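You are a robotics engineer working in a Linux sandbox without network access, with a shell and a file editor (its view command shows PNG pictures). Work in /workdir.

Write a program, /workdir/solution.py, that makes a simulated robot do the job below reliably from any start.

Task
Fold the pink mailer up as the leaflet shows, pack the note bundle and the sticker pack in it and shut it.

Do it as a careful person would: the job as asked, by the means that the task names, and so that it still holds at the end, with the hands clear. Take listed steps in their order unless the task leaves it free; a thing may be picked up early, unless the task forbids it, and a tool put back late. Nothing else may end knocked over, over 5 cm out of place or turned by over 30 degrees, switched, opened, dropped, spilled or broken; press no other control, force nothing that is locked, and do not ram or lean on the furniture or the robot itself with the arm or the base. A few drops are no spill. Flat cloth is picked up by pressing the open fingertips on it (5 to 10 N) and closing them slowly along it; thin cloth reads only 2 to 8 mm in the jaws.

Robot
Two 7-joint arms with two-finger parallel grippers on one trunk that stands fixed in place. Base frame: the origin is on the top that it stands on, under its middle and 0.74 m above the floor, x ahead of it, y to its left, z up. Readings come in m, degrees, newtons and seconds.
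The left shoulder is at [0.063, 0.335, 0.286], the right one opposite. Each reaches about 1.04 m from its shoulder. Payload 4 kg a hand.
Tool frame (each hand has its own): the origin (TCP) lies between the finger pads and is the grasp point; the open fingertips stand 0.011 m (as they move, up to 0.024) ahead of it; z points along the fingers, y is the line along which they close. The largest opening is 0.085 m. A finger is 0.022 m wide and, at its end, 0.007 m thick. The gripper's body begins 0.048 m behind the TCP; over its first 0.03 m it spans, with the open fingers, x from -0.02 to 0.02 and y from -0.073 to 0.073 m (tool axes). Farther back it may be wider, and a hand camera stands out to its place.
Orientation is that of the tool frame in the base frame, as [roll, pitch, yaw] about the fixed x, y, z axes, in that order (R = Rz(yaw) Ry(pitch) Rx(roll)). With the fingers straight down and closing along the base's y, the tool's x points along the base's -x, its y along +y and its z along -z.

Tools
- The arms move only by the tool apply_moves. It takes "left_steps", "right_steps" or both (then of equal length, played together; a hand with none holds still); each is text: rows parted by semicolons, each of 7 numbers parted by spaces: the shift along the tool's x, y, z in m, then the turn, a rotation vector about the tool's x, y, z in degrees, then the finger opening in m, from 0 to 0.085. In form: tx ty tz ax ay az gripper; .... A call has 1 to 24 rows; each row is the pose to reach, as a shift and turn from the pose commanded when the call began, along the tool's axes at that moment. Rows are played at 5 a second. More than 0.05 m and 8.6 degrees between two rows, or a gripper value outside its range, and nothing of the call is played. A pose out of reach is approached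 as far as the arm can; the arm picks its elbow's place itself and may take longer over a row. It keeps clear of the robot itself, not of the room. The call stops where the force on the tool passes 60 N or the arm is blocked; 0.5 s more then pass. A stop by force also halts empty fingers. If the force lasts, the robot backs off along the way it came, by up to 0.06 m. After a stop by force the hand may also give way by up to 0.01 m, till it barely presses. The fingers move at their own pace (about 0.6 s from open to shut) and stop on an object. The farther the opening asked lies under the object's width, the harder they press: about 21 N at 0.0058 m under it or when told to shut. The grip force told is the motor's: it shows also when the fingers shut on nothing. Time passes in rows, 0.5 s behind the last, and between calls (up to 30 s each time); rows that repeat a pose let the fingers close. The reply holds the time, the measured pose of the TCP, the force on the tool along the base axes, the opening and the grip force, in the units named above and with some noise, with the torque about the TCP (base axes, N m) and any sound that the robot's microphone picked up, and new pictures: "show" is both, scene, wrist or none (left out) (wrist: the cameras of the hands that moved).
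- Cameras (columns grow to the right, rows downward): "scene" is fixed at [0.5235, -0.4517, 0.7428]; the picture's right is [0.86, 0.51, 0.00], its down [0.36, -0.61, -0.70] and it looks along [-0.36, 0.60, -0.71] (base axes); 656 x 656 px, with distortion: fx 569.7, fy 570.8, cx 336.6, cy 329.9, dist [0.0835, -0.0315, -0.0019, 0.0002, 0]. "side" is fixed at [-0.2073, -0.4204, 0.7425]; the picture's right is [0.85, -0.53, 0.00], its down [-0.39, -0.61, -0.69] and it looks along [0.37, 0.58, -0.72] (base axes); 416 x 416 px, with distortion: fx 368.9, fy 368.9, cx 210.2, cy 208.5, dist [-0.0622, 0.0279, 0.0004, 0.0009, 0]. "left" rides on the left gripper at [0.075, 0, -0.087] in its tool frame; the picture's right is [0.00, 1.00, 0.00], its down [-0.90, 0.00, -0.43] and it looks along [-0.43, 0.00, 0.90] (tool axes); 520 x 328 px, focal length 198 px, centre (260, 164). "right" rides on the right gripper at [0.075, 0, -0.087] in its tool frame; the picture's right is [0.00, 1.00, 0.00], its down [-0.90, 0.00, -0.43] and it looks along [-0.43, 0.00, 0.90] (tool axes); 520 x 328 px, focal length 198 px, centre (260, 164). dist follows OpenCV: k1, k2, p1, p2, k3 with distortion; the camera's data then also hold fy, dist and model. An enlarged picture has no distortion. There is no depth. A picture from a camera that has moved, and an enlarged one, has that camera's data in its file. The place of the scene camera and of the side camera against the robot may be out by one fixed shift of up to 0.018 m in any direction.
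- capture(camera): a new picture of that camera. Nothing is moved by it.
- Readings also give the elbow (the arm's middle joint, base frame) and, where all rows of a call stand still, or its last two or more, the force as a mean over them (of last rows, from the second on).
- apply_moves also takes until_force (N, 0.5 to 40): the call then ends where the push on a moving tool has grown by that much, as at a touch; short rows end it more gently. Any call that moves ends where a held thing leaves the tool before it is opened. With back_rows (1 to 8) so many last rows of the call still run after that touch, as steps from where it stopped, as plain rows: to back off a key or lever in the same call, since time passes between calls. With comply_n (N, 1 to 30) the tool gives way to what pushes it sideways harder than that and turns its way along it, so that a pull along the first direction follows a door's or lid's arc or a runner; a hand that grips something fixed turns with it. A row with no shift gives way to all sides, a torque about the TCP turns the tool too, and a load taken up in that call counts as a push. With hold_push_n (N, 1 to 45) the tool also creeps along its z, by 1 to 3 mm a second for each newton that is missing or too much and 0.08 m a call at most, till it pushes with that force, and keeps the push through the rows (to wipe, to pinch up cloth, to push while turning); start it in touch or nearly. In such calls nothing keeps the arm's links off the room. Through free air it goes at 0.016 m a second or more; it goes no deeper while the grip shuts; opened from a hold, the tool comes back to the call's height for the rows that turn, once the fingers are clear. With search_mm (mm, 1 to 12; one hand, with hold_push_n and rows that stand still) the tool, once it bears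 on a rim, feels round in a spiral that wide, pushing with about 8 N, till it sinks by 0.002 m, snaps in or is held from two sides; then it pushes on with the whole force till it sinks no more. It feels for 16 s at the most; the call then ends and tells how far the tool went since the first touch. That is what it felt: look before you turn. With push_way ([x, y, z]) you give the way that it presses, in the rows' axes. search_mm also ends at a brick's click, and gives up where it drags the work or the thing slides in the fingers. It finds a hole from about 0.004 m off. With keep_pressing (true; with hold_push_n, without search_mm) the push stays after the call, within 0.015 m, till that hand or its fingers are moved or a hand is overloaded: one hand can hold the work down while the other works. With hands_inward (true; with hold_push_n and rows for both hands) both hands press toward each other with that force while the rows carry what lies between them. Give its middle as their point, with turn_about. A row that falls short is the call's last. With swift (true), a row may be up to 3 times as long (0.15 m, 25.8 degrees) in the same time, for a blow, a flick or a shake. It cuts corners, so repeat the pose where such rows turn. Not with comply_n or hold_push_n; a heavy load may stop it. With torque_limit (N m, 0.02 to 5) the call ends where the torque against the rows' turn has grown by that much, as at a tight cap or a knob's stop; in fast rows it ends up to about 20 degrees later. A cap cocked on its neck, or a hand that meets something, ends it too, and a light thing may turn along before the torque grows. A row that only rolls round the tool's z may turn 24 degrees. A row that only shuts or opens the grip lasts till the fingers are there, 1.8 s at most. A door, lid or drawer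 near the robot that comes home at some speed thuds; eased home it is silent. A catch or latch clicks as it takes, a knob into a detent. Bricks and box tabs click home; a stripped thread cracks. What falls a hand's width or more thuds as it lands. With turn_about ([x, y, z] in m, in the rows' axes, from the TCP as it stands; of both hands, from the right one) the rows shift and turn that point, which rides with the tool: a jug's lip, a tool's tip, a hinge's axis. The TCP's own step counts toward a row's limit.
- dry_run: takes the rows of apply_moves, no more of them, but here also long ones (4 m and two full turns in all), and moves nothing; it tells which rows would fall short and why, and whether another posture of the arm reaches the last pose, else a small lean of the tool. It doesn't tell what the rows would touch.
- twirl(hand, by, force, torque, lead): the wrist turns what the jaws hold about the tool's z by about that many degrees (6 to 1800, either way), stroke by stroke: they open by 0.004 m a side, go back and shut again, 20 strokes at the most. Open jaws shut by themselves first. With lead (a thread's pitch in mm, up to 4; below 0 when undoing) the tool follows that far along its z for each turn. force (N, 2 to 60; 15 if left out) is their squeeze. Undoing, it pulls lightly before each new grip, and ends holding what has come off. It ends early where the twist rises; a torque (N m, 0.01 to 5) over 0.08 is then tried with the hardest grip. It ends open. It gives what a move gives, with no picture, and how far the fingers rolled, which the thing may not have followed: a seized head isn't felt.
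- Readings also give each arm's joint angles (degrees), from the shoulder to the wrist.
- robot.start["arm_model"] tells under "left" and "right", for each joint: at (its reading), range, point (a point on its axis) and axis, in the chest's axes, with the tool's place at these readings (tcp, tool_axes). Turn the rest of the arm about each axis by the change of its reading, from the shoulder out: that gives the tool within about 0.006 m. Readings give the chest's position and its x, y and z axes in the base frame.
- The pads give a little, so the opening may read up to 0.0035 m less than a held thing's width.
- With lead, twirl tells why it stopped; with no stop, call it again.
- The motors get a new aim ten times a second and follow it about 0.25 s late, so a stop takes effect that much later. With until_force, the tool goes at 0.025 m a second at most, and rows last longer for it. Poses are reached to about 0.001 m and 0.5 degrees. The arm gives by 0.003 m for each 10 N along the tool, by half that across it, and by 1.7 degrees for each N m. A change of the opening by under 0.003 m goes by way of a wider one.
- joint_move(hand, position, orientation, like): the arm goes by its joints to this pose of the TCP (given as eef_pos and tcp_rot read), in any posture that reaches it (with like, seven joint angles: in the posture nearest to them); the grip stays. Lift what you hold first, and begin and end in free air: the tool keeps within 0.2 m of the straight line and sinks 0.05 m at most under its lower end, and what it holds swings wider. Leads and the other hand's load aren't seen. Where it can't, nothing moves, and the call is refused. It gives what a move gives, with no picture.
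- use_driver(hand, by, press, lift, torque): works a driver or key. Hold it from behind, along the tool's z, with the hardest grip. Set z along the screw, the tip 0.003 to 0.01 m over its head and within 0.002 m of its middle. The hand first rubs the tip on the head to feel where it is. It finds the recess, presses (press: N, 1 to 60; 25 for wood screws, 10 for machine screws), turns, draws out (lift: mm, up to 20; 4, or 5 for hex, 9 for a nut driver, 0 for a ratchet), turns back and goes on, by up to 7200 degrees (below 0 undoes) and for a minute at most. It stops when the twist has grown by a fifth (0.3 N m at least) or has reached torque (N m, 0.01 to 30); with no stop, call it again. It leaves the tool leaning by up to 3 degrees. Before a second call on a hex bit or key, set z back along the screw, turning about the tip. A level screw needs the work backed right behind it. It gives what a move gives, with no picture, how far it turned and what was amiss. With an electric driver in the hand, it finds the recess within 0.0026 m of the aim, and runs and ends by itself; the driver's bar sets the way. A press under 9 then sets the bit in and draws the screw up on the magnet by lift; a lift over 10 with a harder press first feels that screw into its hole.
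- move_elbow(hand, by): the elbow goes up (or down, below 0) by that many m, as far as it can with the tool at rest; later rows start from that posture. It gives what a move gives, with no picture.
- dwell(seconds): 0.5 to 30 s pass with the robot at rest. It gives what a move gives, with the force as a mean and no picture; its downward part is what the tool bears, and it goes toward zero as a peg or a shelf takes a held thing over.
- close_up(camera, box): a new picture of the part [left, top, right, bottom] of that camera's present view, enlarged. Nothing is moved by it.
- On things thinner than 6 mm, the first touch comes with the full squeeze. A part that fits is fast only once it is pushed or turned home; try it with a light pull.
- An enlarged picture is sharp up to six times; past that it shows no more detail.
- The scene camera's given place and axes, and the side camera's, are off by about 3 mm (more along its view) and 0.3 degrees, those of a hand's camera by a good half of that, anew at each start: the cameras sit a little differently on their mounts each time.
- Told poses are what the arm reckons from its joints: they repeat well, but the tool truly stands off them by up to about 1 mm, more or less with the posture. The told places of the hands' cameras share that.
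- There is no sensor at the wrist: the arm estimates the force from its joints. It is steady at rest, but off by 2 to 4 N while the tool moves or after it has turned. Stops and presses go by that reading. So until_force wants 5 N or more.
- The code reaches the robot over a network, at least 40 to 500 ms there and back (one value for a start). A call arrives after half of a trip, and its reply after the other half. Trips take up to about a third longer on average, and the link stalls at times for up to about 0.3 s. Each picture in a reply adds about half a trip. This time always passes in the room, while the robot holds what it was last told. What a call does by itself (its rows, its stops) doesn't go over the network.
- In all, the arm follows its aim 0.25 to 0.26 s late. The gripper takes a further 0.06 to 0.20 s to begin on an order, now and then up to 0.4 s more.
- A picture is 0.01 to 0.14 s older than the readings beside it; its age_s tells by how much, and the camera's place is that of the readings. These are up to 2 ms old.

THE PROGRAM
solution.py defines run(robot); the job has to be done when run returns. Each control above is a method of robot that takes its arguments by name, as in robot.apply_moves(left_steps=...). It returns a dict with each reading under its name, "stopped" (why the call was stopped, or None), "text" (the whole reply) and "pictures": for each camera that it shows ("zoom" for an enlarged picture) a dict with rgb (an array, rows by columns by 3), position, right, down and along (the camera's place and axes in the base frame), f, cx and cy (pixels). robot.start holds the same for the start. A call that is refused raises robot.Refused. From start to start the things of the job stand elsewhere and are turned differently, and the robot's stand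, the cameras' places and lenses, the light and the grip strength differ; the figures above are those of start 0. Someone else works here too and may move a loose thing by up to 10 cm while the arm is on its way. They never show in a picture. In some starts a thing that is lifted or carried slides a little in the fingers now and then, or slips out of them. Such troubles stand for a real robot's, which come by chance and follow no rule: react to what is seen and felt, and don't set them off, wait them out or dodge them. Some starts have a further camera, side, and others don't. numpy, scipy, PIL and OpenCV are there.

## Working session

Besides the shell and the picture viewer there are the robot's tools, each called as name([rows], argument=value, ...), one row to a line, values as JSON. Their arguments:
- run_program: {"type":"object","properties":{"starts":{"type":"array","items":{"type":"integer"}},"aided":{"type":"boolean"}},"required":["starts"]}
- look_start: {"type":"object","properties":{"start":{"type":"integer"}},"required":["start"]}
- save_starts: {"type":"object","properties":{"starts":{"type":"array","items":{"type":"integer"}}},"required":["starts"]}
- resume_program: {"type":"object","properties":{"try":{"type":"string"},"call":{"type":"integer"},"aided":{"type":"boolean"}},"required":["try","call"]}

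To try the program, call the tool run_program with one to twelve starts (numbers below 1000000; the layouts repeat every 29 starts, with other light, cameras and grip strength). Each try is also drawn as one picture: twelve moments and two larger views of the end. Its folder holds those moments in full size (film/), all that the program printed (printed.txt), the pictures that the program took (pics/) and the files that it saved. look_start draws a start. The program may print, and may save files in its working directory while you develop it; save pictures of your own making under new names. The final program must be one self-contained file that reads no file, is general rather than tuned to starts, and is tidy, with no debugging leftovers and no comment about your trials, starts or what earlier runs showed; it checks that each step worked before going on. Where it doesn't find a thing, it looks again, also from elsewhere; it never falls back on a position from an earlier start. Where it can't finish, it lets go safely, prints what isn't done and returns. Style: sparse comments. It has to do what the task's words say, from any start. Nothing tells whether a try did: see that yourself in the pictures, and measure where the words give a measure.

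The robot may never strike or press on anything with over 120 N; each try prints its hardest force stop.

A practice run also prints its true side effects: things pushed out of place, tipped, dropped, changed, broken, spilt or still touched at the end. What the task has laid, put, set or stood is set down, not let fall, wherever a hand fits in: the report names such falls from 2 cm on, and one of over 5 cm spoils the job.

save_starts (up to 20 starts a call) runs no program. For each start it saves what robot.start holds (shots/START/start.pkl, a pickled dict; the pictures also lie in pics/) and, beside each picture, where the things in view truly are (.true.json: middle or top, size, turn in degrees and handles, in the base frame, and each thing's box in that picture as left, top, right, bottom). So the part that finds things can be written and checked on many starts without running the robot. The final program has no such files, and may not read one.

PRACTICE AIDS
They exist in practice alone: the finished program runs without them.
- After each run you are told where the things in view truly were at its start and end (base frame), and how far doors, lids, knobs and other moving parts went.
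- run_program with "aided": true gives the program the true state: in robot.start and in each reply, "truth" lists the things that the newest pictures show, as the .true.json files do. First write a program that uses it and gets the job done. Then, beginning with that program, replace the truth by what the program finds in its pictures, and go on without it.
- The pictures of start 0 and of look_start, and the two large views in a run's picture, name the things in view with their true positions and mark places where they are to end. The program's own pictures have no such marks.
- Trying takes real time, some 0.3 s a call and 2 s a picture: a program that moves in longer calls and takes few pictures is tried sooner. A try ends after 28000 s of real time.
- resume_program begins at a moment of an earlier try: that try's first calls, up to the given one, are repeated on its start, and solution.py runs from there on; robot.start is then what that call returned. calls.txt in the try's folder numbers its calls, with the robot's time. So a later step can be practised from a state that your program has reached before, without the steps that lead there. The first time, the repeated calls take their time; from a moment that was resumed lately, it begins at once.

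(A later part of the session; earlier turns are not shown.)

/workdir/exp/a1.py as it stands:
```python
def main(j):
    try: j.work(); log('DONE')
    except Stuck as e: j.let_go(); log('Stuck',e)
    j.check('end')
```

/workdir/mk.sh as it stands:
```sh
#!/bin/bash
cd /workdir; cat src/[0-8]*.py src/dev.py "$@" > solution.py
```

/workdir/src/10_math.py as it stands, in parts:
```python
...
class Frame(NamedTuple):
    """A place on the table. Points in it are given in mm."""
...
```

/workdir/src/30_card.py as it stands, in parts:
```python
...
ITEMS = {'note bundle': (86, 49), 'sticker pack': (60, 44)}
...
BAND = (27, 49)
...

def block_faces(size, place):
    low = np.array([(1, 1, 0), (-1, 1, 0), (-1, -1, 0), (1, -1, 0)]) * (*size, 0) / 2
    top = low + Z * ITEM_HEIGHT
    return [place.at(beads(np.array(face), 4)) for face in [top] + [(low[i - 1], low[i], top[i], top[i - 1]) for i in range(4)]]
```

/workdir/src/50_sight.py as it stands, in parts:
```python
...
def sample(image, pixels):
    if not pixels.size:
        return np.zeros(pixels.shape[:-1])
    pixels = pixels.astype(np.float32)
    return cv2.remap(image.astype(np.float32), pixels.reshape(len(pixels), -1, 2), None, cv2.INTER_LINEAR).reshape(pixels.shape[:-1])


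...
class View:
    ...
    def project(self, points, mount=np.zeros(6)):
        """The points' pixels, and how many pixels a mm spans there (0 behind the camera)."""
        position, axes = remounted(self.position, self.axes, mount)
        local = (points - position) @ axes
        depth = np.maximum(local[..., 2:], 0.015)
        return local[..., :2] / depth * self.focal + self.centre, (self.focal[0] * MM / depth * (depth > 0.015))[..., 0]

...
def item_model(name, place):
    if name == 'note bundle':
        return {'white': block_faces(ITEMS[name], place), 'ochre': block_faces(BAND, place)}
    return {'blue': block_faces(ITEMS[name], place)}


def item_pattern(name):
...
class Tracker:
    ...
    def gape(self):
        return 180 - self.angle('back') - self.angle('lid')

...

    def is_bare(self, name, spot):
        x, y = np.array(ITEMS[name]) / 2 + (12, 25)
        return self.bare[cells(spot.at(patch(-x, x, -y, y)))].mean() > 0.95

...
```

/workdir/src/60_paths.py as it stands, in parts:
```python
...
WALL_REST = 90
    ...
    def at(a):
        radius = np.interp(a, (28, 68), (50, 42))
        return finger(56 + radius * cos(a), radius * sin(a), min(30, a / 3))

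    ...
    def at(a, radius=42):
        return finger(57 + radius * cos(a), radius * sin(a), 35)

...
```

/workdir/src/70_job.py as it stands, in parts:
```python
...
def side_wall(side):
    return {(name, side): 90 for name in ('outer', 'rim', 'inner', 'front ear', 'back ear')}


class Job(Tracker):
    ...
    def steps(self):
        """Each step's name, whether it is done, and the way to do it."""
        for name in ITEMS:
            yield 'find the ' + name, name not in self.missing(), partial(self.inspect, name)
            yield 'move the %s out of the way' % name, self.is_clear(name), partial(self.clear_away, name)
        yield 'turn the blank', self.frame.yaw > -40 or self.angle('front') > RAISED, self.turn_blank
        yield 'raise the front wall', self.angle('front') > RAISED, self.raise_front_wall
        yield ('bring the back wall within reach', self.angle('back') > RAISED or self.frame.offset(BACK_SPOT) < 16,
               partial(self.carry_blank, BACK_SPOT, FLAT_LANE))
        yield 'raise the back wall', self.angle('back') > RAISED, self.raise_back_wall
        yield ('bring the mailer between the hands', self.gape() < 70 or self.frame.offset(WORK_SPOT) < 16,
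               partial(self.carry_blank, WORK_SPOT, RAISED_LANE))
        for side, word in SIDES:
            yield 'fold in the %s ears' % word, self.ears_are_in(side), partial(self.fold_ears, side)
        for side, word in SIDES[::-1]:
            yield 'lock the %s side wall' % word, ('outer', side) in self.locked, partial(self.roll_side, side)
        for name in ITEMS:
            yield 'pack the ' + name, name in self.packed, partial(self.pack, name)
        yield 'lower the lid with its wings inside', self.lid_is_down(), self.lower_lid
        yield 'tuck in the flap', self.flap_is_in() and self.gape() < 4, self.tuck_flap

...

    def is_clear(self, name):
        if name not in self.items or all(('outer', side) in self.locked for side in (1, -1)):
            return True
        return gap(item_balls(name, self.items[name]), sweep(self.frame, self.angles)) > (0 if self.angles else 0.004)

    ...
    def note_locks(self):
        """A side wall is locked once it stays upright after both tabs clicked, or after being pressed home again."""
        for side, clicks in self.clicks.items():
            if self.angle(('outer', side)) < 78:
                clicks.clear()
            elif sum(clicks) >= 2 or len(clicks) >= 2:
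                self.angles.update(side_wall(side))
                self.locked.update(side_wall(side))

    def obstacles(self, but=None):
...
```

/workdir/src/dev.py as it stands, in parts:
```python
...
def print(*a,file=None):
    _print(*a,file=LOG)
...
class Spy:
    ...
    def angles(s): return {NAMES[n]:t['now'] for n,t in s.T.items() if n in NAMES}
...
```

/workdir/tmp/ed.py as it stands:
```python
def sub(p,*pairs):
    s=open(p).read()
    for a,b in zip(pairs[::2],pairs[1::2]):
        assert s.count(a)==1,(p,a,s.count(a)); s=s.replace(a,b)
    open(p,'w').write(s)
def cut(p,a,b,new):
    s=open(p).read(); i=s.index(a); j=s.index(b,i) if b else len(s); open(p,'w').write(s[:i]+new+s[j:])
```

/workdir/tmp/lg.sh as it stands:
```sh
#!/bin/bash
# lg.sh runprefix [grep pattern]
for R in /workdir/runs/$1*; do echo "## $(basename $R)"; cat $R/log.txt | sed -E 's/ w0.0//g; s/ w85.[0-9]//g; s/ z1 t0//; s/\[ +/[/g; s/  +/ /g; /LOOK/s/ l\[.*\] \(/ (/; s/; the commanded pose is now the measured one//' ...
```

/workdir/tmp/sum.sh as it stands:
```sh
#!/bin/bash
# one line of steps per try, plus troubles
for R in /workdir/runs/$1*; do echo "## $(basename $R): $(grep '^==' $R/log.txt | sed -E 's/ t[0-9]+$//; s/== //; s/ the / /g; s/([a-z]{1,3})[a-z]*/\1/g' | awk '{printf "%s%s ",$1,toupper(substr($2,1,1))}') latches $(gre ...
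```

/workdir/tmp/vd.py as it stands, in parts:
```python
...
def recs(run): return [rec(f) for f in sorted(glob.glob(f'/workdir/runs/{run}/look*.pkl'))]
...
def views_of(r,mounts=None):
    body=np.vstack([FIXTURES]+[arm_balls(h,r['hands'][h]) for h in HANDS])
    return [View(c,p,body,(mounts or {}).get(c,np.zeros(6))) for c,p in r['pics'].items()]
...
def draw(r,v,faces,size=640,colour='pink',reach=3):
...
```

View /workdir/tmp/m.png

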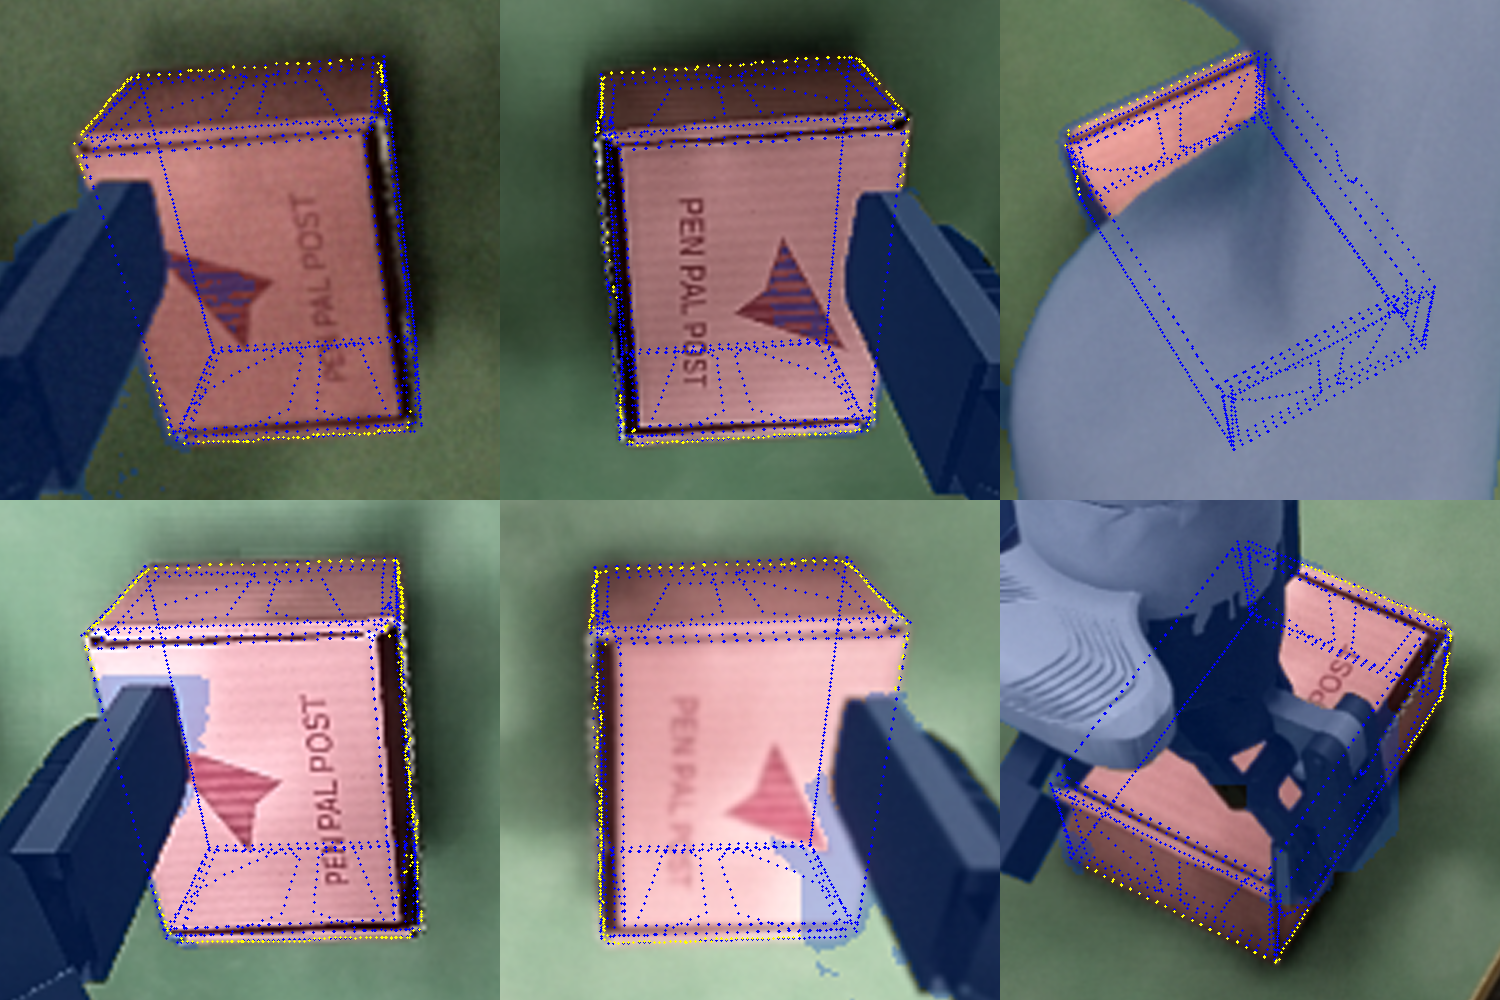

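```bash
cd /workdir/tmp && cat > e.py <<'EOF'
from ed import *
sub('/workdir/src/30_card.py','''def block_faces(size, place):
''','''def block_faces(size, place):
    """The top, the two long sides and the two ends."""
''','for i in range(4)]]','for i in (1, 3, 0, 2)]]')
sub('/workdir/src/50_sight.py',"block_faces(BAND, place)}","block_faces(BAND, place)[:3]}")
sub('/workdir/src/70_job.py',"self.gape() < 4","self.gape() < 7",
'''                self.angles.update(side_wall(side))
                self.locked.update(side_wall(side))
''','''                self.lock(side_wall(side))
        if self.is_erect():
            self.lock({'front': WALL_REST, 'back': WALL_REST})
''',"all(('outer', side) in self.locked for side in (1, -1)):","self.is_erect():",
'''    def is_clear(self, name):''','''    def is_erect(self):
        return all(('outer', side) in self.locked for side in (1, -1))

    def is_clear(self, name):''')
sub('/workdir/src/50_sight.py','''    def is_bare(self''','''    def lock(self, angles):
        self.angles.update(angles)
        self.locked.update(angles)

    def is_bare(self''')
EOF
python3 e.py; (OMP_NUM_THREADS=1 python3 v10.py 0 061_start69 058_start71 061_start73 > o1.txt &  OMP_NUM_THREADS=1 python3 v10.py 0 061_start66 061_start67 061_start70 061_start72  > o2.txt; wait); cat o1.txt o2.txt | sed 's/np.float[36][24]//g'; cd ..; ./mk.sh exp/a1.py
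```

```text
24
((1.03), '06169c10', 'n', '0.84 0.48', [0, -1, 0])
((1.04), '06169c37', 'n', '0.85 0.48', [-1, -1, 0])
((1.05), '06169c28', 'n', '0.86 0.48', [0, -1, -1])
((1.05), '06169c46', 'n', '0.85 0.50', [0, -1, -1])
((1.07), '06169c19', 'n', '0.87 0.48', [0, -1, 0])
((1.14), '05871S', 's', '0.77 0.93', [-1, -1, -2])
((1.17), '06173i21', 's', '0.86 0.78', [-4, 0, 3])
big [((1.19), '05871i20', 'n', '1.00 0.49', [5, 9, -1]), ((1.17), '06173i21', 's', '0.86 0.78', [-4, 0, 3])]

36
((0.57), '06166i20', 'n', '0.57 0.00', [7, -13, -55])
((0.99), '06166i43', 's', '0.71 0.69', [-1, -1, 1])
((1.05), '06167i20', 's', '0.83 0.55', [3, 3, -4])
((1.06), '06167S', 's', '0.77 0.72', [0, -1, 0])
((1.06), '06170i20', 's', '0.79 0.68', [1, -1, 0])
((1.17), '06172S', 'n', '0.86 0.76', [-1, 0, -1])
((1.2), '06170S', 'n', '0.89 0.77', [0, -1, 0])
big [((1.05), '06167i20', 's', '0.83 0.55', [3, 3, -4])]
Traceback (most recent call last):
  File "/workdir/tmp/e.py", line 7, in <module>
    sub('/workdir/src/70_job.py',"self.gape() < 4","self.gape() < 7",
    ~~~^^^^^^^^^^^^^^^^^^^^^^^^^^^^^^^^^^^^^^^^^^^^^^^^^^^^^^^^^^^^^^
  File "/workdir/tmp/ed.py", line 4, in sub
    assert s.count(a)==1,(p,a,s.count(a)); s=s.replace(a,b)
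           ^^^^^^^^^^^^^
AssertionError: ('/workdir/src/70_job.py', 'self.gape() < 4', 2)
```

```bash
cd /workdir/tmp && python3 - <<'EOF'
s=open('e.py').read()
s=s[s.index("sub('/workdir/src/70_job.py'"):].replace('"self.gape() < 4","self.gape() < 7"','"self.gape() < 4,","self.gape() < 7,"')
open('e.py','w').write('from ed import *\n'+s)
EOF
python3 e.py; cd ..; ./mk.sh exp/a1.py
```

```text
(no output)
```

run_program(starts=[69,74,75,76,77,78], aided=true)

```text
start 69: the program ran to its end; ended at 547 s after 283 calls; force stops 0; side effects: none; picture: runs/062_start69/film.png
truly, at the start (base frame, m): pink mailer middle [0.132, -0.033, 0.001], turned -88.0 degrees; note bundle middle [0.121, 0.209, 0.01], turned 95.0 degrees; pink mailer inside top [0.136, -0.033, 0.002], turned -88.0 degrees; sticker pack middle [0.21, -0.363, 0.009], turned -60.0 degrees; leaflet middle [0.506, -0.063, 0.133], turned -85.0 degrees; pink mailer tuck flap middle [0.38, -0.023, 0.001], turned to -0.0 degrees (shut 90.0, open 0.0); pink mailer left lid wing middle [0.297, 0.072, 0.001], turned to 0.0 degrees (shut 90.0, open 0.0); pink mailer lid middle [0.299, -0.026, 0.001], turned to -0.0 degrees (shut 90.0, open 0.0); pink mailer right lid wing middle [0.305, -0.125, 0.001], turned to 0.0 degrees (shut 90.0, open 0.0); pink mailer left back ear middle [0.21, 0.078, 0.001], turned to 0.0 degrees (shut 90.0, open 0.0); pink mailer back wall middle [0.216, -0.03, 0.001], turned to 0.0 degrees (shut 90.0, open 0.0)
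truly, at the end (base frame, m): pink mailer middle [0.216, -0.008, 0.001], turned 96.0 degrees; note bundle middle [0.22, 0.029, 0.011], turned -175.0 degrees; pink mailer inside top [0.212, -0.009, 0.002], turned 96.0 degrees; sticker pack middle [0.233, -0.041, 0.011], turned 10.0 degrees; pink mailer left wall top middle [0.224, -0.092, 0.058], turned to 89.5 degrees (shut 90.0, open 0.0); pink mailer right wall top middle [0.208, 0.075, 0.058], turned to 94.5 degrees (shut 90.0, open 0.0); pink mailer left front ear middle [0.258, -0.088, 0.03], turned to 89.5 degrees (shut 90.0, open 0.0); pink mailer left lid wing middle [0.225, -0.086, 0.036], turned to 88.6 degrees (shut 90.0, open 0.0); pink mailer left outer wall middle [0.224, -0.094, 0.03], turned to 89.5 degrees (shut 90.0, open 0.0); pink mailer left inner wall middle [0.224, -0.089, 0.03], turned to 90.0 degrees (shut 90.0, open 0.0); pink mailer right front ear middle [0.241, 0.078, 0.03], turned to 89.5 degrees (shut 90.0, open 0.0); pink mailer right lid wing middle [0.21, 0.07, 0.036], turned to 87.7 degrees (shut 90.0, open 0.0); pink mailer right outer wall middle [0.207, 0.077, 0.03], turned to 89.6 degrees (shut 90.0, open 0.0); pink mailer left back ear middle [0.193, -0.094, 0.027], turned to 89.5 degrees (shut 90.0, open 0.0); pink mailer right inner wall middle [0.208, 0.073, 0.03], turned to 85.9 degrees (shut 90.0, open 0.0); pink mailer lid middle [0.216, -0.008, 0.057], turned to 89.4 degrees (shut 90.0, open 0.0)
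truly, parts that move: pink mailer tuck flap turns from 90 (shut) to 0 (open) degrees: -0 at the start, -0 to 109.8 on the way, 89.9 at the end; pink mailer left lid wing turns from 90 (shut) to 0 (open) degrees: 0 at the start, 0 to 93 on the way, 88.6 at the end; pink mailer lid turns from 90 (shut) to 0 (open) degrees: -0 at the start, -60.1 to 89.4 on the way, 89.4 at the end; pink mailer right lid wing turns from 90 (shut) to 0 (open) degrees: 0 at the start, -0.3 to 90.9 on the way, 87.7 at the end; pink mailer left back ear turns from 90 (shut) to 0 (open) degrees: 0 at the start, -23.7 to 152.3 on the way, 89.5 at the end; pink mailer back wall turns from 90 (shut) to 0 (open) degrees: 0 at the start, 0 to 147.5 on the way, 91.2 at the end; pink mailer right back ear turns from 90 (shut) to 0 (open) degrees: 0 at the start, -23.7 to 155.1 on the way, 89.5 at the end; pink mailer right inner wall turns from 90 (shut) to 0 (open) degrees: 0 at the start, 0 to 129.8 on the way, 85.9 at the end

start 74: the program ran to its end; ended at 720 s after 322 calls; force stops 1, the hardest at 60 N; side effects: none; picture: runs/062_start74/film.png
truly, at the start (base frame, m): pink mailer middle [0.128, -0.114, 0.001], turned -101.0 degrees; note bundle middle [0.21, 0.207, 0.009], turned 96.0 degrees; pink mailer inside top [0.132, -0.115, 0.002], turned -101.0 degrees; sticker pack middle [0.234, -0.424, 0.009], turned -81.0 degrees; leaflet middle [0.504, -0.172, 0.133], turned -92.0 degrees; pink mailer left lid wing middle [0.314, -0.051, 0.001], turned to 0.0 degrees (shut 90.0, open 0.0); pink mailer left back ear middle [0.23, -0.025, 0.001], turned to 0.0 degrees (shut 90.0, open 0.0); pink mailer tuck flap middle [0.371, -0.163, 0.001], turned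 to -0.0 degrees (shut 90.0, open 0.0); pink mailer lid middle [0.293, -0.147, 0.001], turned to -0.0 degrees (shut 90.0, open 0.0); pink mailer back wall middle [0.211, -0.131, 0.001], turned to -0.0 degrees (shut 90.0, open 0.0); pink mailer left wall top middle [0.157, 0.028, 0.001], turned to 0.0 degrees (shut 90.0, open 0.0); pink mailer left inner wall middle [0.162, 0.058, 0.001], turned to 0.0 degrees (shut 90.0, open 0.0); pink mailer left outer wall middle [0.15, -0.002, 0.001], turned to -0.0 degrees (shut 90.0, open 0.0); pink mailer right lid wing middle [0.275, -0.244, 0.001], turned to 0.0 degrees (shut 90.0, open 0.0); pink mailer right back ear middle [0.188, -0.236, 0.001], turned to 0.0 degrees (shut 90.0, open 0.0); pink mailer left front ear middle [0.068, 0.008, 0.001], turned to -0.0 degrees (shut 90.0, open 0.0)
truly, at the end (base frame, m): pink mailer middle [0.206, -0.003, 0.001], turned 91.0 degrees; note bundle middle [0.214, 0.033, 0.011], turned -179.0 degrees; pink mailer inside top [0.202, -0.003, 0.002], turned 91.0 degrees; sticker pack middle [0.216, -0.037, 0.011], turned -179.0 degrees; pink mailer left wall top middle [0.208, -0.087, 0.058], turned to 88.9 degrees (shut 90.0, open 0.0); pink mailer right wall top middle [0.204, 0.08, 0.058], turned to 91.0 degrees (shut 90.0, open 0.0); pink mailer left front ear middle [0.241, -0.086, 0.03], turned to 89.5 degrees (shut 90.0, open 0.0); pink mailer right front ear middle [0.238, 0.081, 0.03], turned to 89.5 degrees (shut 90.0, open 0.0); pink mailer left lid wing middle [0.209, -0.081, 0.036], turned to 88.6 degrees (shut 90.0, open 0.0); pink mailer left outer wall middle [0.208, -0.089, 0.03], turned to 89.5 degrees (shut 90.0, open 0.0); pink mailer right lid wing middle [0.205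, 0.075, 0.036], turned to 87.7 degrees (shut 90.0, open 0.0); pink mailer left inner wall middle [0.208, -0.084, 0.03], turned to 90.6 degrees (shut 90.0, open 0.0); pink mailer right outer wall middle [0.204, 0.083, 0.03], turned to 89.6 degrees (shut 90.0, open 0.0); pink mailer right inner wall middle [0.204, 0.078, 0.03], turned to 89.5 degrees (shut 90.0, open 0.0); pink mailer left back ear middle [0.177, -0.087, 0.028], turned to 89.5 degrees (shut 90.0, open 0.0); pink mailer lid middle [0.206, -0.003, 0.058], turned to 89.7 degrees (shut 90.0, open 0.0)
truly, parts that move: pink mailer left lid wing turns from 90 (shut) to 0 (open) degrees: 0 at the start, 0 to 91.7 on the way, 88.6 at the end; pink mailer left back ear turns from 90 (shut) to 0 (open) degrees: 0 at the start, -23.7 to 152 on the way, 89.5 at the end; pink mailer tuck flap turns from 90 (shut) to 0 (open) degrees: -0 at the start, -0 to 111.3 on the way, 89.5 at the end; pink mailer lid turns from 90 (shut) to 0 (open) degrees: -0 at the start, -60.9 to 89.7 on the way, 89.7 at the end; pink mailer back wall turns from 90 (shut) to 0 (open) degrees: -0 at the start, -0 to 147.5 on the way, 90.7 at the end; pink mailer left wall top turns from 90 (shut) to 0 (open) degrees: 0 at the start, -0.1 to 90.5 on the way, 88.9 at the end; pink mailer left inner wall turns from 90 (shut) to 0 (open) degrees: 0 at the start, 0 to 134.7 on the way, 90.6 at the end; pink mailer left outer wall turns from 90 (shut) to 0 (open) degrees: -0 at the start, -0 to 90.6 on the way, 89.5 at the end

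start 75: the program ran to its end; ended at 31 s after 28 calls; force stops 0; side effects: none; picture: runs/062_start75/film.png
truly, at the start (base frame, m): pink mailer middle [0.167, -0.08, 0.001], turned 61.0 degrees; note bundle middle [0.167, -0.296, 0.009], turned 45.0 degrees; pink mailer inside top [0.164, -0.078, 0.002], turned 61.0 degrees; sticker pack middle [0.191, 0.268, 0.009], turned -175.0 degrees; slotted wall middle [0.222, -0.545, 0.044], turned 90.0 degrees; plywood wall middle [0.184, -0.545, 0.044], turned 90.0 degrees; plywood wall middle [0.146, -0.545, 0.044], turned 90.0 degrees; pink mailer right front ear middle [0.292, -0.025, 0.001], turned to -0.0 degrees (shut 90.0, open 0.0); plywood wall middle [0.108, -0.545, 0.044], turned 90.0 degrees; pink mailer right inner wall middle [0.251, 0.074, 0.001], turned to 0.0 degrees (shut 90.0, open 0.0); pink mailer left front ear middle [0.188, -0.215, 0.001], turned to -0.0 degrees (shut 90.0, open 0.0)
truly, at the end (base frame, m): pink mailer middle [0.167, -0.08, 0.001], turned 61.0 degrees; note bundle middle [0.167, -0.296, 0.009], turned 45.0 degrees; pink mailer inside top [0.164, -0.078, 0.002], turned 61.0 degrees; sticker pack middle [0.191, 0.268, 0.009], turned -175.0 degrees; slotted wall middle [0.222, -0.545, 0.044], turned 90.0 degrees; plywood wall middle [0.184, -0.545, 0.044], turned 90.0 degrees; plywood wall middle [0.146, -0.545, 0.044], turned 90.0 degrees; plywood wall middle [0.108, -0.545, 0.044], turned 90.0 degrees; flag middle [0.022, -0.552, 0.03], turned 20.0 degrees; post box base middle [0.115, -0.73, 0.01], turned 90.0 degrees; pink mailer left front ear middle [0.188, -0.215, 0.001], turned to -0.0 degrees (shut 90.0, open 0.0); grooved post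 middle [0.235, -0.87, 0.045], turned 90.0 degrees; grooved post middle [0.17, -0.87, 0.045], turned 90.0 degrees; pink mailer left inner wall middle [0.083, -0.234, 0.001], turned to 0.0 degrees (shut 90.0, open 0.0); pink mailer left wall top middle [0.097, -0.208, 0.001], turned to 0.0 degrees (shut 90.0, open 0.0)
truly, parts that move: pink mailer right front ear turns from 90 (shut) to 0 (open) degrees: -0 at the start, -0 to -0 on the way, -0 at the end; pink mailer right inner wall turns from 90 (shut) to 0 (open) degrees: 0 at the start, 0 to 0 on the way, 0 at the end; pink mailer left front ear turns from 90 (shut) to 0 (open) degrees: -0 at the start, -0 to -0 on the way, -0 at the end; pink mailer front wall turns from 90 (shut) to 0 (open) degrees: 0 at the start, 0 to 0 on the way, 0 at the end; pink mailer right wall top turns from 90 (shut) to 0 (open) degrees: 0 at the start, 0 to 0 on the way, 0 at the end; pink mailer right outer wall turns from 90 (shut) to 0 (open) degrees: -0 at the start, -0 to -0 on the way, -0 at the end; pink mailer left outer wall turns from 90 (shut) to 0 (open) degrees: -0 at the start, -0 to -0 on the way, -0 at the end; pink mailer right back ear turns from 90 (shut) to 0 (open) degrees: 0 at the start, 0 to 0 on the way, 0 at the end

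start 76: the program ran to its end; ended at 550 s after 289 calls; force stops 0; side effects: none; picture: runs/062_start76/film.png
truly, at the start (base frame, m): pink mailer middle [0.212, 0.079, 0.001], turned 67.0 degrees; note bundle middle [0.144, -0.218, 0.009], turned 69.0 degrees; pink mailer inside top [0.208, 0.081, 0.002], turned 67.0 degrees; sticker pack middle [0.24, 0.339, 0.009], turned -8.0 degrees; pink mailer front wall middle [0.289, 0.047, 0.001], turned to 0.0 degrees (shut 90.0, open 0.0); pink mailer left front ear middle [0.247, -0.052, 0.001], turned to -0.0 degrees (shut 90.0, open 0.0); pink mailer right front ear middle [0.33, 0.147, 0.001], turned to -0.0 degrees (shut 90.0, open 0.0); pink mailer left outer wall middle [0.168, -0.027, 0.001], turned to -0.0 degrees (shut 90.0, open 0.0); pink mailer right inner wall middle [0.279, 0.241, 0.001], turned to 0.0 degrees (shut 90.0, open 0.0); pink mailer left wall top middle [0.156, -0.055, 0.001], turned to 0.0 degrees (shut 90.0, open 0.0); pink mailer right outer wall middle [0.256, 0.185, 0.001], turned to -0.0 degrees (shut 90.0, open 0.0); pink mailer left inner wall middle [0.145, -0.083, 0.001], turned to 0.0 degrees (shut 90.0, open 0.0); pink mailer right wall top middle [0.267, 0.213, 0.001], turned to 0.0 degrees (shut 90.0, open 0.0); pink mailer back wall middle [0.134, 0.111, 0.001], turned to -0.0 degrees (shut 90.0, open 0.0); pink mailer left back ear middle [0.094, 0.011, 0.001], turned to 0.0 degrees (shut 90.0, open 0.0)
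truly, at the end (base frame, m): pink mailer middle [0.204, 0.001, 0.001], turned 90.0 degrees; note bundle middle [0.205, -0.036, 0.011], turned -1.0 degrees; pink mailer inside top [0.2, 0.001, 0.002], turned 90.0 degrees; sticker pack middle [0.204, 0.033, 0.011], turned 0.0 degrees; pink mailer right wall top middle [0.204, 0.085, 0.058], turned to 91.9 degrees (shut 90.0, open 0.0); pink mailer left wall top middle [0.204, -0.083, 0.058], turned to 91.5 degrees (shut 90.0, open 0.0); pink mailer right lid wing middle [0.21, 0.079, 0.056], turned to 88.4 degrees (shut 90.0, open 0.0); pink mailer left lid wing middle [0.21, -0.077, 0.056], turned to 88.4 degrees (shut 90.0, open 0.0); pink mailer tuck flap middle [0.279, 0.001, 0.096], turned to 11.6 degrees (shut 90.0, open 0.0); pink mailer right front ear middle [0.237, 0.084, 0.029], turned to 89.5 degrees (shut 90.0, open 0.0); pink mailer left front ear middle [0.237, -0.083, 0.029], turned to 89.5 degrees (shut 90.0, open 0.0); pink mailer right outer wall middle [0.204, 0.087, 0.03], turned to 89.5 degrees (shut 90.0, open 0.0); pink mailer left outer wall middle [0.204, -0.085, 0.03], turned to 89.5 degrees (shut 90.0, open 0.0); pink mailer right inner wall middle [0.204, 0.082, 0.03], turned to 87.4 degrees (shut 90.0, open 0.0); pink mailer left inner wall middle [0.204, -0.08, 0.03], turned to 87.9 degrees (shut 90.0, open 0.0); pink mailer lid middle [0.202, 0.001, 0.075], turned to 70.2 degrees (shut 90.0, open 0.0)
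truly, parts that move: pink mailer front wall turns from 90 (shut) to 0 (open) degrees: 0 at the start, 0 to 147.5 on the way, 87.3 at the end; pink mailer left front ear turns from 90 (shut) to 0 (open) degrees: -0 at the start, -23.6 to 156.2 on the way, 89.5 at the end; pink mailer right front ear turns from 90 (shut) to 0 (open) degrees: -0 at the start, -23.6 to 154.3 on the way, 89.5 at the end; pink mailer left outer wall turns from 90 (shut) to 0 (open) degrees: -0 at the start, -0.2 to 90.6 on the way, 89.5 at the end; pink mailer right inner wall turns from 90 (shut) to 0 (open) degrees: 0 at the start, 0 to 129.1 on the way, 87.4 at the end; pink mailer left wall top turns from 90 (shut) to 0 (open) degrees: 0 at the start, -0.2 to 92.7 on the way, 91.5 at the end; pink mailer right outer wall turns from 90 (shut) to 0 (open) degrees: -0 at the start, -0.2 to 90.5 on the way, 89.5 at the end; pink mailer left inner wall turns from 90 (shut) to 0 (open) degrees: 0 at the start, 0 to 133.2 on the way, 87.9 at the end

start 77: the program ran to its end; ended at 492 s after 236 calls; force stops 0; side effects: none; picture: runs/062_start77/film.png
truly, at the start (base frame, m): pink mailer middle [0.212, 0.073, 0.001], turned 63.0 degrees; note bundle middle [0.154, -0.248, 0.009], turned 94.0 degrees; pink mailer inside top [0.208, 0.075, 0.002], turned 63.0 degrees; sticker pack middle [0.26, 0.398, 0.009], turned -141.0 degrees; pink mailer front wall middle [0.286, 0.034, 0.001], turned to 0.0 degrees (shut 90.0, open 0.0); pink mailer right front ear middle [0.335, 0.131, 0.001], turned to -0.0 degrees (shut 90.0, open 0.0); pink mailer left front ear middle [0.236, -0.061, 0.001], turned to -0.0 degrees (shut 90.0, open 0.0); pink mailer right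 outer wall middle [0.264, 0.175, 0.001], turned to -0.0 degrees (shut 90.0, open 0.0); pink mailer right inner wall middle [0.293, 0.229, 0.001], turned to 0.0 degrees (shut 90.0, open 0.0); pink mailer left outer wall middle [0.159, -0.029, 0.001], turned to -0.0 degrees (shut 90.0, open 0.0); pink mailer right wall top middle [0.279, 0.202, 0.001], turned to 0.0 degrees (shut 90.0, open 0.0); pink mailer left wall top middle [0.145, -0.056, 0.001], turned to 0.0 degrees (shut 90.0, open 0.0); pink mailer left inner wall middle [0.131, -0.083, 0.001], turned to 0.0 degrees (shut 90.0, open 0.0); pink mailer back wall middle [0.137, 0.112, 0.001], turned to -0.0 degrees (shut 90.0, open 0.0); pink mailer right back ear middle [0.188, 0.207, 0.001], turned to 0.0 degrees (shut 90.0, open 0.0); pink mailer left back ear middle [0.088, 0.015, 0.001], turned to 0.0 degrees (shut 90.0, open 0.0)
truly, at the end (base frame, m): pink mailer middle [0.215, -0.005, 0.001], turned 94.0 degrees; note bundle middle [0.205, 0.036, 0.011], turned -4.0 degrees; pink mailer inside top [0.211, -0.006, 0.002], turned 94.0 degrees; sticker pack middle [0.233, -0.037, 0.011], turned 7.0 degrees; pink mailer left wall top middle [0.221, -0.089, 0.058], turned to 88.2 degrees (shut 90.0, open 0.0); pink mailer right wall top middle [0.208, 0.078, 0.058], turned to 94.5 degrees (shut 90.0, open 0.0); pink mailer left front ear middle [0.255, -0.086, 0.03], turned to 89.5 degrees (shut 90.0, open 0.0); pink mailer left lid wing middle [0.221, -0.083, 0.036], turned to 88.8 degrees (shut 90.0, open 0.0); pink mailer right front ear middle [0.242, 0.081, 0.03], turned to 89.5 degrees (shut 90.0, open 0.0); pink mailer left outer wall middle [0.222, -0.091, 0.03], turned to 89.5 degrees (shut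 90.0, open 0.0); pink mailer left inner wall middle [0.221, -0.086, 0.03], turned to 91.2 degrees (shut 90.0, open 0.0); pink mailer right lid wing middle [0.209, 0.073, 0.036], turned to 87.7 degrees (shut 90.0, open 0.0); pink mailer right outer wall middle [0.208, 0.08, 0.03], turned to 89.6 degrees (shut 90.0, open 0.0); pink mailer right inner wall middle [0.209, 0.076, 0.03], turned to 85.9 degrees (shut 90.0, open 0.0); pink mailer left back ear middle [0.19, -0.091, 0.028], turned to 89.5 degrees (shut 90.0, open 0.0); pink mailer lid middle [0.214, -0.005, 0.057], turned to 91.2 degrees (shut 90.0, open 0.0)
truly, parts that move: pink mailer front wall turns from 90 (shut) to 0 (open) degrees: 0 at the start, 0 to 146.9 on the way, 85.3 at the end; pink mailer right front ear turns from 90 (shut) to 0 (open) degrees: -0 at the start, -22 to 156.7 on the way, 89.5 at the end; pink mailer left front ear turns from 90 (shut) to 0 (open) degrees: -0 at the start, -22 to 156.6 on the way, 89.5 at the end; pink mailer right outer wall turns from 90 (shut) to 0 (open) degrees: -0 at the start, -0.2 to 90.5 on the way, 89.6 at the end; pink mailer right inner wall turns from 90 (shut) to 0 (open) degrees: 0 at the start, 0 to 129.3 on the way, 85.9 at the end; pink mailer left outer wall turns from 90 (shut) to 0 (open) degrees: -0 at the start, -0.4 to 90.6 on the way, 89.5 at the end; pink mailer right wall top turns from 90 (shut) to 0 (open) degrees: 0 at the start, -0.3 to 94.8 on the way, 94.5 at the end; pink mailer left wall top turns from 90 (shut) to 0 (open) degrees: 0 at the start, -0.1 to 89.5 on the way, 88.2 at the end

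start 78: the program ran to its end; ended at 188 s after 95 calls; force stops 0; side effects: none; picture: runs/062_start78/film.png
truly, at the start (base frame, m): pink mailer middle [0.236, 0.04, 0.001], turned 100.0 degrees; note bundle middle [0.156, -0.256, 0.009], turned -118.0 degrees; pink mailer inside top [0.232, 0.039, 0.002], turned 100.0 degrees; sticker pack middle [0.234, 0.376, 0.009], turned 87.0 degrees; pink mailer left front ear middle [0.336, -0.052, 0.001], turned to -0.0 degrees (shut 90.0, open 0.0); pink mailer front wall middle [0.319, 0.055, 0.001], turned to 0.0 degrees (shut 90.0, open 0.0); pink mailer left outer wall middle [0.256, -0.073, 0.001], turned to -0.0 degrees (shut 90.0, open 0.0); pink mailer left wall top middle [0.261, -0.103, 0.001], turned to 0.0 degrees (shut 90.0, open 0.0); pink mailer left inner wall middle [0.267, -0.133, 0.001], turned to 0.0 degrees (shut 90.0, open 0.0); pink mailer right front ear middle [0.299, 0.161, 0.001], turned to -0.0 degrees (shut 90.0, open 0.0); pink mailer left back ear middle [0.173, -0.081, 0.001], turned to 0.0 degrees (shut 90.0, open 0.0); pink mailer right outer wall middle [0.216, 0.153, 0.001], turned to -0.0 degrees (shut 90.0, open 0.0); pink mailer back wall middle [0.153, 0.025, 0.001], turned to -0.0 degrees (shut 90.0, open 0.0); pink mailer right wall top middle [0.21, 0.183, 0.001], turned to 0.0 degrees (shut 90.0, open 0.0); pink mailer right inner wall middle [0.205, 0.213, 0.001], turned to 0.0 degrees (shut 90.0, open 0.0); pink mailer right back ear middle [0.135, 0.132, 0.001], turned to 0.0 degrees (shut 90.0, open 0.0)
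truly, at the end (base frame, m): pink mailer middle [0.236, 0.041, 0.001], turned 100.0 degrees; note bundle middle [0.156, -0.256, 0.009], turned -118.0 degrees; pink mailer inside top [0.232, 0.04, 0.002], turned 100.0 degrees; sticker pack middle [0.21, 0.421, 0.009], turned 84.0 degrees; pink mailer right front ear middle [0.277, 0.158, 0.028], turned to -11.2 degrees (shut 90.0, open 0.0); pink mailer front wall middle [0.292, 0.051, 0.029], turned to 88.3 degrees (shut 90.0, open 0.0); pink mailer left front ear middle [0.315, -0.054, 0.028], turned to -11.2 degrees (shut 90.0, open 0.0); pink mailer left inner wall middle [0.266, -0.132, 0.001], turned to -0.0 degrees (shut 90.0, open 0.0); pink mailer left wall top middle [0.261, -0.102, 0.001], turned to -0.0 degrees (shut 90.0, open 0.0); pink mailer right outer wall middle [0.216, 0.154, 0.001], turned to 0.0 degrees (shut 90.0, open 0.0); pink mailer right wall top middle [0.21, 0.184, 0.001], turned to -0.0 degrees (shut 90.0, open 0.0); pink mailer left outer wall middle [0.256, -0.072, 0.001], turned to 0.0 degrees (shut 90.0, open 0.0); pink mailer right inner wall middle [0.205, 0.214, 0.001], turned to -0.0 degrees (shut 90.0, open 0.0); pink mailer left back ear middle [0.173, -0.08, 0.001], turned to 0.0 degrees (shut 90.0, open 0.0); pink mailer right back ear middle [0.135, 0.133, 0.001], turned to 0.0 degrees (shut 90.0, open 0.0); pink mailer back wall middle [0.152, 0.026, 0.001], turned to 0.0 degrees (shut 90.0, open 0.0)
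truly, parts that move: pink mailer left front ear turns from 90 (shut) to 0 (open) degrees: -0 at the start, -25.2 to -0 on the way, -11.2 at the end; pink mailer front wall turns from 90 (shut) to 0 (open) degrees: 0 at the start, 0 to 148 on the way, 88.3 at the end; pink mailer left outer wall turns from 90 (shut) to 0 (open) degrees: -0 at the start, -0 to -0 on the way, 0 at the end; pink mailer left wall top turns from 90 (shut) to 0 (open) degrees: 0 at the start, 0 to 0 on the way, -0 at the end; pink mailer left inner wall turns from 90 (shut) to 0 (open) degrees: 0 at the start, 0 to 0 on the way, -0 at the end; pink mailer right front ear turns from 90 (shut) to 0 (open) degrees: -0 at the start, -25.2 to -0 on the way, -11.2 at the end; pink mailer left back ear turns from 90 (shut) to 0 (open) degrees: 0 at the start, 0 to 0 on the way, 0 at the end; pink mailer right outer wall turns from 90 (shut) to 0 (open) degrees: -0 at the start, -0 to -0 on the way, 0 at the end
```

```bash
cd /workdir; tmp/sum.sh 062; W=170 tmp/lg.sh 062_start76 | tail -22;  W=170 tmp/lg.sh 062_start78 '==|SEE|While|Stuck|>>' | tail -32
```

```text
## 062_start69: finF movN finN turB raiF briB raiB briM folI finN folI locR locL pacN pacS lowL tucI  latches 3
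21 SEE (132 -33 -88) [0.3 0.9 -0. ] 0.97 nLOST s[1 -1 -1]
127 SEE (226 -1 90) [-0.8 -0.8 -0.2] 0.97 nLOST s[1 -1 -1]
DONE
## 062_start74: finF movN finN turB raiF raiF briB raiB briM folI folI locR locL pacN pacS finS pacS lowL tucI  latches 4
21 SEE (128 -114 -101) [0.9 -0.1 -0. ] 0.96 nLOST s[1 -1 -3]
While trying to raise the front wall: a move was stopped: stopped in row 8 (right hand): the force on the tool passed its limit at 60 N (the readings are from after the s
 >> 249 ['heard: thud', 'stopped in row 15 (left hand): the held thing left the tool; the commanded pose is now the measured one']
While trying to pack the sticker pack: a move was stopped: stopped in row 15 (left hand): the held thing left the tool; the commanded pose is now the measured one.
251 SEE (222 -1 89) [0. -2.3 -0. ] 0.87 flap=9(19) lid=-39(-31) nin sLOST
DONE
## 062_start75: finF finS  latches 0
5 SEE (167 -80 61) [0.9 0.8 -0.2] 0.97 n[1 1 0] sLOST
Stuck the sticker pack is nowhere to be seen
## 062_start76: finF movN movS raiF briB raiB briM folI folI locR locL pacN pacS lowL lowL lowL lowL lowL  latches 2
While trying to lower the lid with its wings inside: the fingers missed a wing.
Stuck could not lower the lid with its wings inside
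## 062_start77: finF raiF briB raiB briM folI folI locR locL pacN pacS lowL tucI  latches 3
DONE
## 062_start78: finF movS finS raiF briB briB briB briB briB  latches 0
While trying to move the sticker pack out of the way: it is not in the fingers.
17 SEE (236 40 100) [0.1 1. -0.1] 0.90 n[0 -1 0] sLOST
While trying to bring the back wall within reach: a hand fell short of its place.
Stuck could not bring the back wall within reach
While trying to lower the lid with its wings inside: the fingers missed a wing.
250 SEE (204 1 90) [0. -1.2 0.1] 0.93 w+=67(88) 
== lower the lid with its wings inside t502
254 SEE (204 1 90) [0.3 -1. 0.2] 0.96 w+=67(88) 
258 astride t508 l[106 7 79] F[0 1 0] w24.1 r[-106 6 79] F[0 -4 0] w24.8 (204 1 90.0) w-=88 w+=88
259 upright t512 l[106 45 128] F[1 -2 1] r[-106 44 127] F[-1 -6 1] (204 1 90.0) w-=88 lid=70 w+=88
While trying to lower the lid with its wings inside: the fingers missed a wing.
262 SEE (204 1 90) [0. -0.9 0.1] 0.93 w+=67(88) 
== lower the lid with its wings inside t518
266 SEE (204 1 90) [0.4 -1.1 0.2] 0.96 w+=67(88) 
270 astride t523 l[107 7 80] F[0 0 1] w24.4 r[-106 7 80] F[0 -4 0] w23.8 (204 1 90.0) w-=88 w+=88
271 upright t528 l[106 45 129] F[1 -1 0] r[-107 45 128] F[1 -4 0] (204 1 90.0) w-=88 lid=70 w+=88
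While trying to lower the lid with its wings inside: the fingers missed a wing.
274 SEE (204 1 90) [-0.1 -1.1 0.1] 0.94 w+=67(88) 
== lower the lid with its wings inside t534
278 SEE (204 1 90) [0.4 -1. 0.1] 0.96 w+=67(88) 
282 astride t539 l[106 8 80] F[1 0 0] w24.1 r[-106 7 80] F[0 -3 2] w24.8 (204 1 90.0) w-=88 w+=88
283 upright t544 l[106 45 129] F[1 -1 0] r[-106 45 128] F[-1 -4 2] (204 1 90.0) w-=88 lid=70 w+=88
While trying to lower the lid with its wings inside: the fingers missed a wing.
286 SEE (204 1 90) [1. -1.1 0.2] 0.91 w+=67(88) 
Stuck could not lower the lid with its wings inside
289 end t550 l[148 -76 210] F[-1 0 0] r[-151 -76 210] F[-1 -5 1] (204 1 90.0) w-=88 lid=70 w+=88 flap=12
== find the sticker pack t41
21 SEE (236 40 100) [0.4 0.9 -0.1] 0.93 
25 SEE (236 40 100) [0.5 0.7 -0. ] 0.96 n[0 -1 0] s[2 1 2]
== raise the front wall t49
29 SEE (236 40 100) [0.7 -0.4 -0. ] 0.95 
42 SEE (236 41 100) [1. 2.1 0. ] 0.91 
== bring the back wall within reach t98
46 SEE (236 41 100) [-0.5 0.4 -0. ] 0.75 
 >> 50 ['left hand out of reach, approached as far as the arm can: row 1 (row 1: joint 1 at its end (1 is at the shoulder); short by 0.021 m and 0.0 degrees)']
While trying to bring the back wall within reach: a hand fell short of its place.
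52 SEE (236 41 100) [0.4 1.9 -0.1] 0.89 
== bring the back wall within reach t116
56 SEE (236 41 100) [-0.3 0.4 0. ] 0.78 
 >> 60 ['left hand out of reach, approached as far as the arm can: row 1 (row 1: joint 1 at its end (1 is at the shoulder); short by 0.022 m and 1.0 degrees)']
While trying to bring the back wall within reach: a hand fell short of its place.
62 SEE (236 41 100) [0.3 2.1 -0.1] 0.83 
== bring the back wall within reach t133
66 SEE (236 41 100) [-0.2 0.5 -0.1] 0.77 
 >> 70 ['left hand out of reach, approached as far as the arm can: row 1 (row 1: joint 1 at its end (1 is at the shoulder); short by 0.022 m and 0.0 degrees)']
While trying to bring the back wall within reach: a hand fell short of its place.
72 SEE (236 41 100) [0.4 1.9 -0.1] 0.85 
== bring the back wall within reach t151
76 SEE (236 41 100) [-0.3 0.2 -0. ] 0.76 
 >> 80 ['left hand out of reach, approached as far as the arm can: row 1 (row 1: joint 1 at its end (1 is at the shoulder); short by 0.011 m and 0.0 degrees)']
While trying to bring the back wall within reach: a hand fell short of its place.
82 SEE (236 41 100) [0.3 1.7 -0.1] 0.86 
== bring the back wall within reach t168
86 SEE (236 41 100) [-0.2 0.4 -0. ] 0.77 
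 >> 90 ['left hand out of reach, approached as far as the arm can: row 1 (row 1: joint 1 at its end (1 is at the shoulder); short by 0.022 m and 1.0 degrees)']
While trying to bring the back wall within reach: a hand fell short of its place.
92 SEE (236 41 100) [0.6 2. -0.1] 0.91 
Stuck could not bring the back wall within reach
```

```bash
cd /workdir && W=200 tmp/lg.sh 062_start78 | sed -n '4,10p;21,27p'; W=200 tmp/lg.sh 062_start74 | sed -n '/turn the blank/,/bring the back/p;/pack the sticker/,/find the st/p' | head -30; head -c 1500 runs/062_start78/calls.txt | tail -c 600; cd tmp; python3 v10.py 0 062_start75 | sed 's/np.float[36][24]//g'; cat > t2.py <<'EOF'
exec(open('/workdir/tmp/vd.py').read())
o=[]; k='sticker pack'
R=recs(sys.argv[1])
for r in R[:2]:
    V=views_of(r,R[2]['mounts']); t=Frame(*r['titems'][k])
    for v in V:
        o.append(draw(r,v,block_faces(ITEMS[k],t),size=300,colour='blue'))
        for col,pts in item_pattern(k)[:2]:
            px,sc=v.project(t.at(pts)); rgb=r['pics'][v.camera]['rgb']
            if sample(v.clear,px).mean()>0.2: print('   ',v.camera,col,'%.2f/%.2f'%(sample(v.colours[col]*v.clear,px).mean(),sample(v.clear,px).mean()),[int(np.median(sample(rgb[...,k],px))) for k in range(3)],end='')
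        print()
cv2.imwrite('m.png',np.vstack([np.hstack(o[i:i+3]) for i in range(0,len(o),3)]))
EOF
python3 t2.py 062_start75
```

```text
== move the sticker pack out of the way t10
10 SEE (236 40 100) [1.1 0.9 -0. ] 0.96 n[0 -1 0] s[1 0 -1]
15 gripped t33 l[467 -118 260] F[0 0 4] r[335 -59 12] F[2 0 7] w30.4 (236 40 100.2) 
While trying to move the sticker pack out of the way: it is not in the fingers.
17 SEE (236 40 100) [0.1 1. -0.1] 0.90 n[0 -1 0] sLOST
== find the sticker pack t41
21 SEE (236 40 100) [0.4 0.9 -0.1] 0.93 
While trying to bring the back wall within reach: a hand fell short of its place.
52 SEE (236 41 100) [0.4 1.9 -0.1] 0.89 
== bring the back wall within reach t116
56 SEE (236 41 100) [-0.3 0.4 0. ] 0.78 
 >> 60 ['left hand out of reach, approached as far as the arm can: row 1 (row 1: joint 1 at its end (1 is at the shoulder); short by 0.022 m and 1.0 degrees)']
While trying to bring the back wall within reach: a hand fell short of its place.
62 SEE (236 41 100) [0.3 2.1 -0.1] 0.83 
== turn the blank t57
33 SEE (128 -114 -101) [0.6 -0.4 -0.1] 0.95 
37 pegs t68 l[-86 230 0] F[-4 2 2] r[115 118 3] F[7 1 7] (128 -114 -101.4) 
41 turned t88 l[-85 229 3] F[5 -2 12] r[110 119 1] F[2 0 1] (185 69 -30.7) 
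44 SEE (185 69 -31) [-0.8 -0.3 -0.1] 0.93 
== raise the front wall t97
50 SEE (185 69 -31) [-0.9 -1.5 -0.1] 0.91 
54 pinned t116 l[55 -131 13] F[1 1 1] r[54 23 2] F[2 -6 23] (185 69 -30.7) 
 >> 56 ['stopped in row 8 (right hand): the force on the tool passed its limit at 60 N (the readings are from after the stop)']
While trying to raise the front wall: a move was stopped: stopped in row 8 (right hand): the force on the tool passed its limit at 60 N (the readings are from after the stop).
61 SEE (188 71 -31) [-0.4 -0.3 -0. ] 0.94 
== raise the front wall t138
67 SEE (188 71 -31) [-0.5 -1.7 0. ] 0.90 
71 pinned t158 l[55 -131 13] F[1 1 0] r[54 24 2] F[0 -5 20] (188 71 -30.5) 
73 lift t164 l[55 -107 40] F[-1 -11 6] r[54 24 2] F[0 -7 35] (188 72 -30.6) front=44
76 over t184 l[56 -33 20] F[1 -2 5] r[53 24 2] F[0 -6 35] (189 73 -30.6) front=144 fe-=-13 fe+=-13
82 SEE (188 72 -31) [0.1 -0. 0.1] 0.96 
== bring the back wall within reach t203
== pack the sticker pack t556
242 SEE (222 -1 89) [3.4 0.4 0.5] 0.66 flap=10(19) lid=-39(-31) nin s[0 0 0]
247 gripped t575 l[-424 -18 11] F[0 -2 1] w45.2 r[-518 -55 260] F[-1 2 -2] (222 -1 89.1) back=90 front=86 lid=-31
 >> 249 ['heard: thud', 'stopped in row 15 (left hand): the held thing left the tool']
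While trying to pack the sticker pack: a move was stopped: stopped in row 15 (left hand): the held thing left the tool.
251 SEE (222 -1 89) [0. -2.3 -0. ] 0.87 flap=9(19) lid=-39(-31) nin sLOST
== find the sticker pack t587
== pack the sticker pack t602
267 SEE (222 -1 89) [-1. -0.5 -0. ] 0.82 nin s[0 0 2]
272 gripped t616 l[-175 -12 7] F[0 -1 1] w43.6 r[-317 -112 239] F[0 2 0] (222 -1 89.1) back=90 front=86 lid=-31
274 carried t620 l[-33 2 89] F[1 -2 0] w43.6 r[-317 -112 240] F[0 2 0] (222 -1 89.1) back=90 front=86 lid=-31 flap=19
275 down t625 l[-34 3 13] F[-1 1 6] w43.6 r[-317 -112 239] F[0 2 0] (222 -1 89.2) back=90 front=86 lid=-31
 106.3 s capture
48 106.7 s capture
49 107.1 s capture
50 108.6 s apply_moves
51 110.9 s apply_moves
52 116.3 s apply_moves
53 116.5 s capture
54 116.9 s capture
55 117.3 s capture
56 123.3 s apply_moves
57 123.5 s capture
58 123.9 s capture
59 124.3 s capture
60 125.7 s apply_moves
61 128.1 s apply_moves
62 133.4 s apply_moves
63 133.6 s capture
64 134.0 s capture
65 134.4 s capture
66 140.7 s apply_moves
67 141.0 s capture
68 141.4 s capture
69 141.7 s capture
70 143.2 s apply_moves
71 145.7 s apply_moves
72 151.1 s apply_moves
73 151.4 s capture
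74 151.8 s capture
75 152.1 s capture
76 158.2
((0.81), '06275S', 's', '0.52 0.72', [-1, 0, -1])
((1.13), '06275S', 'n', '0.84 0.73', [1, 1, 0])
big []

    left blue 0.84/1.00 [105, 161, 227]    left blue 0.87/1.00 [103, 159, 231]
    right blue 0.97/1.00 [95, 146, 215]    right blue 0.99/1.00 [97, 148, 219]
    scene blue 0.35/1.00 [194, 207, 231]    scene blue 0.00/1.00 [250, 252, 252]
    left blue 0.93/1.00 [105, 157, 226]    left blue 0.96/1.00 [128, 170, 231]

    scene blue 0.31/1.00 [194, 207, 230]    scene blue 0.00/1.00 [249, 252, 252]
```

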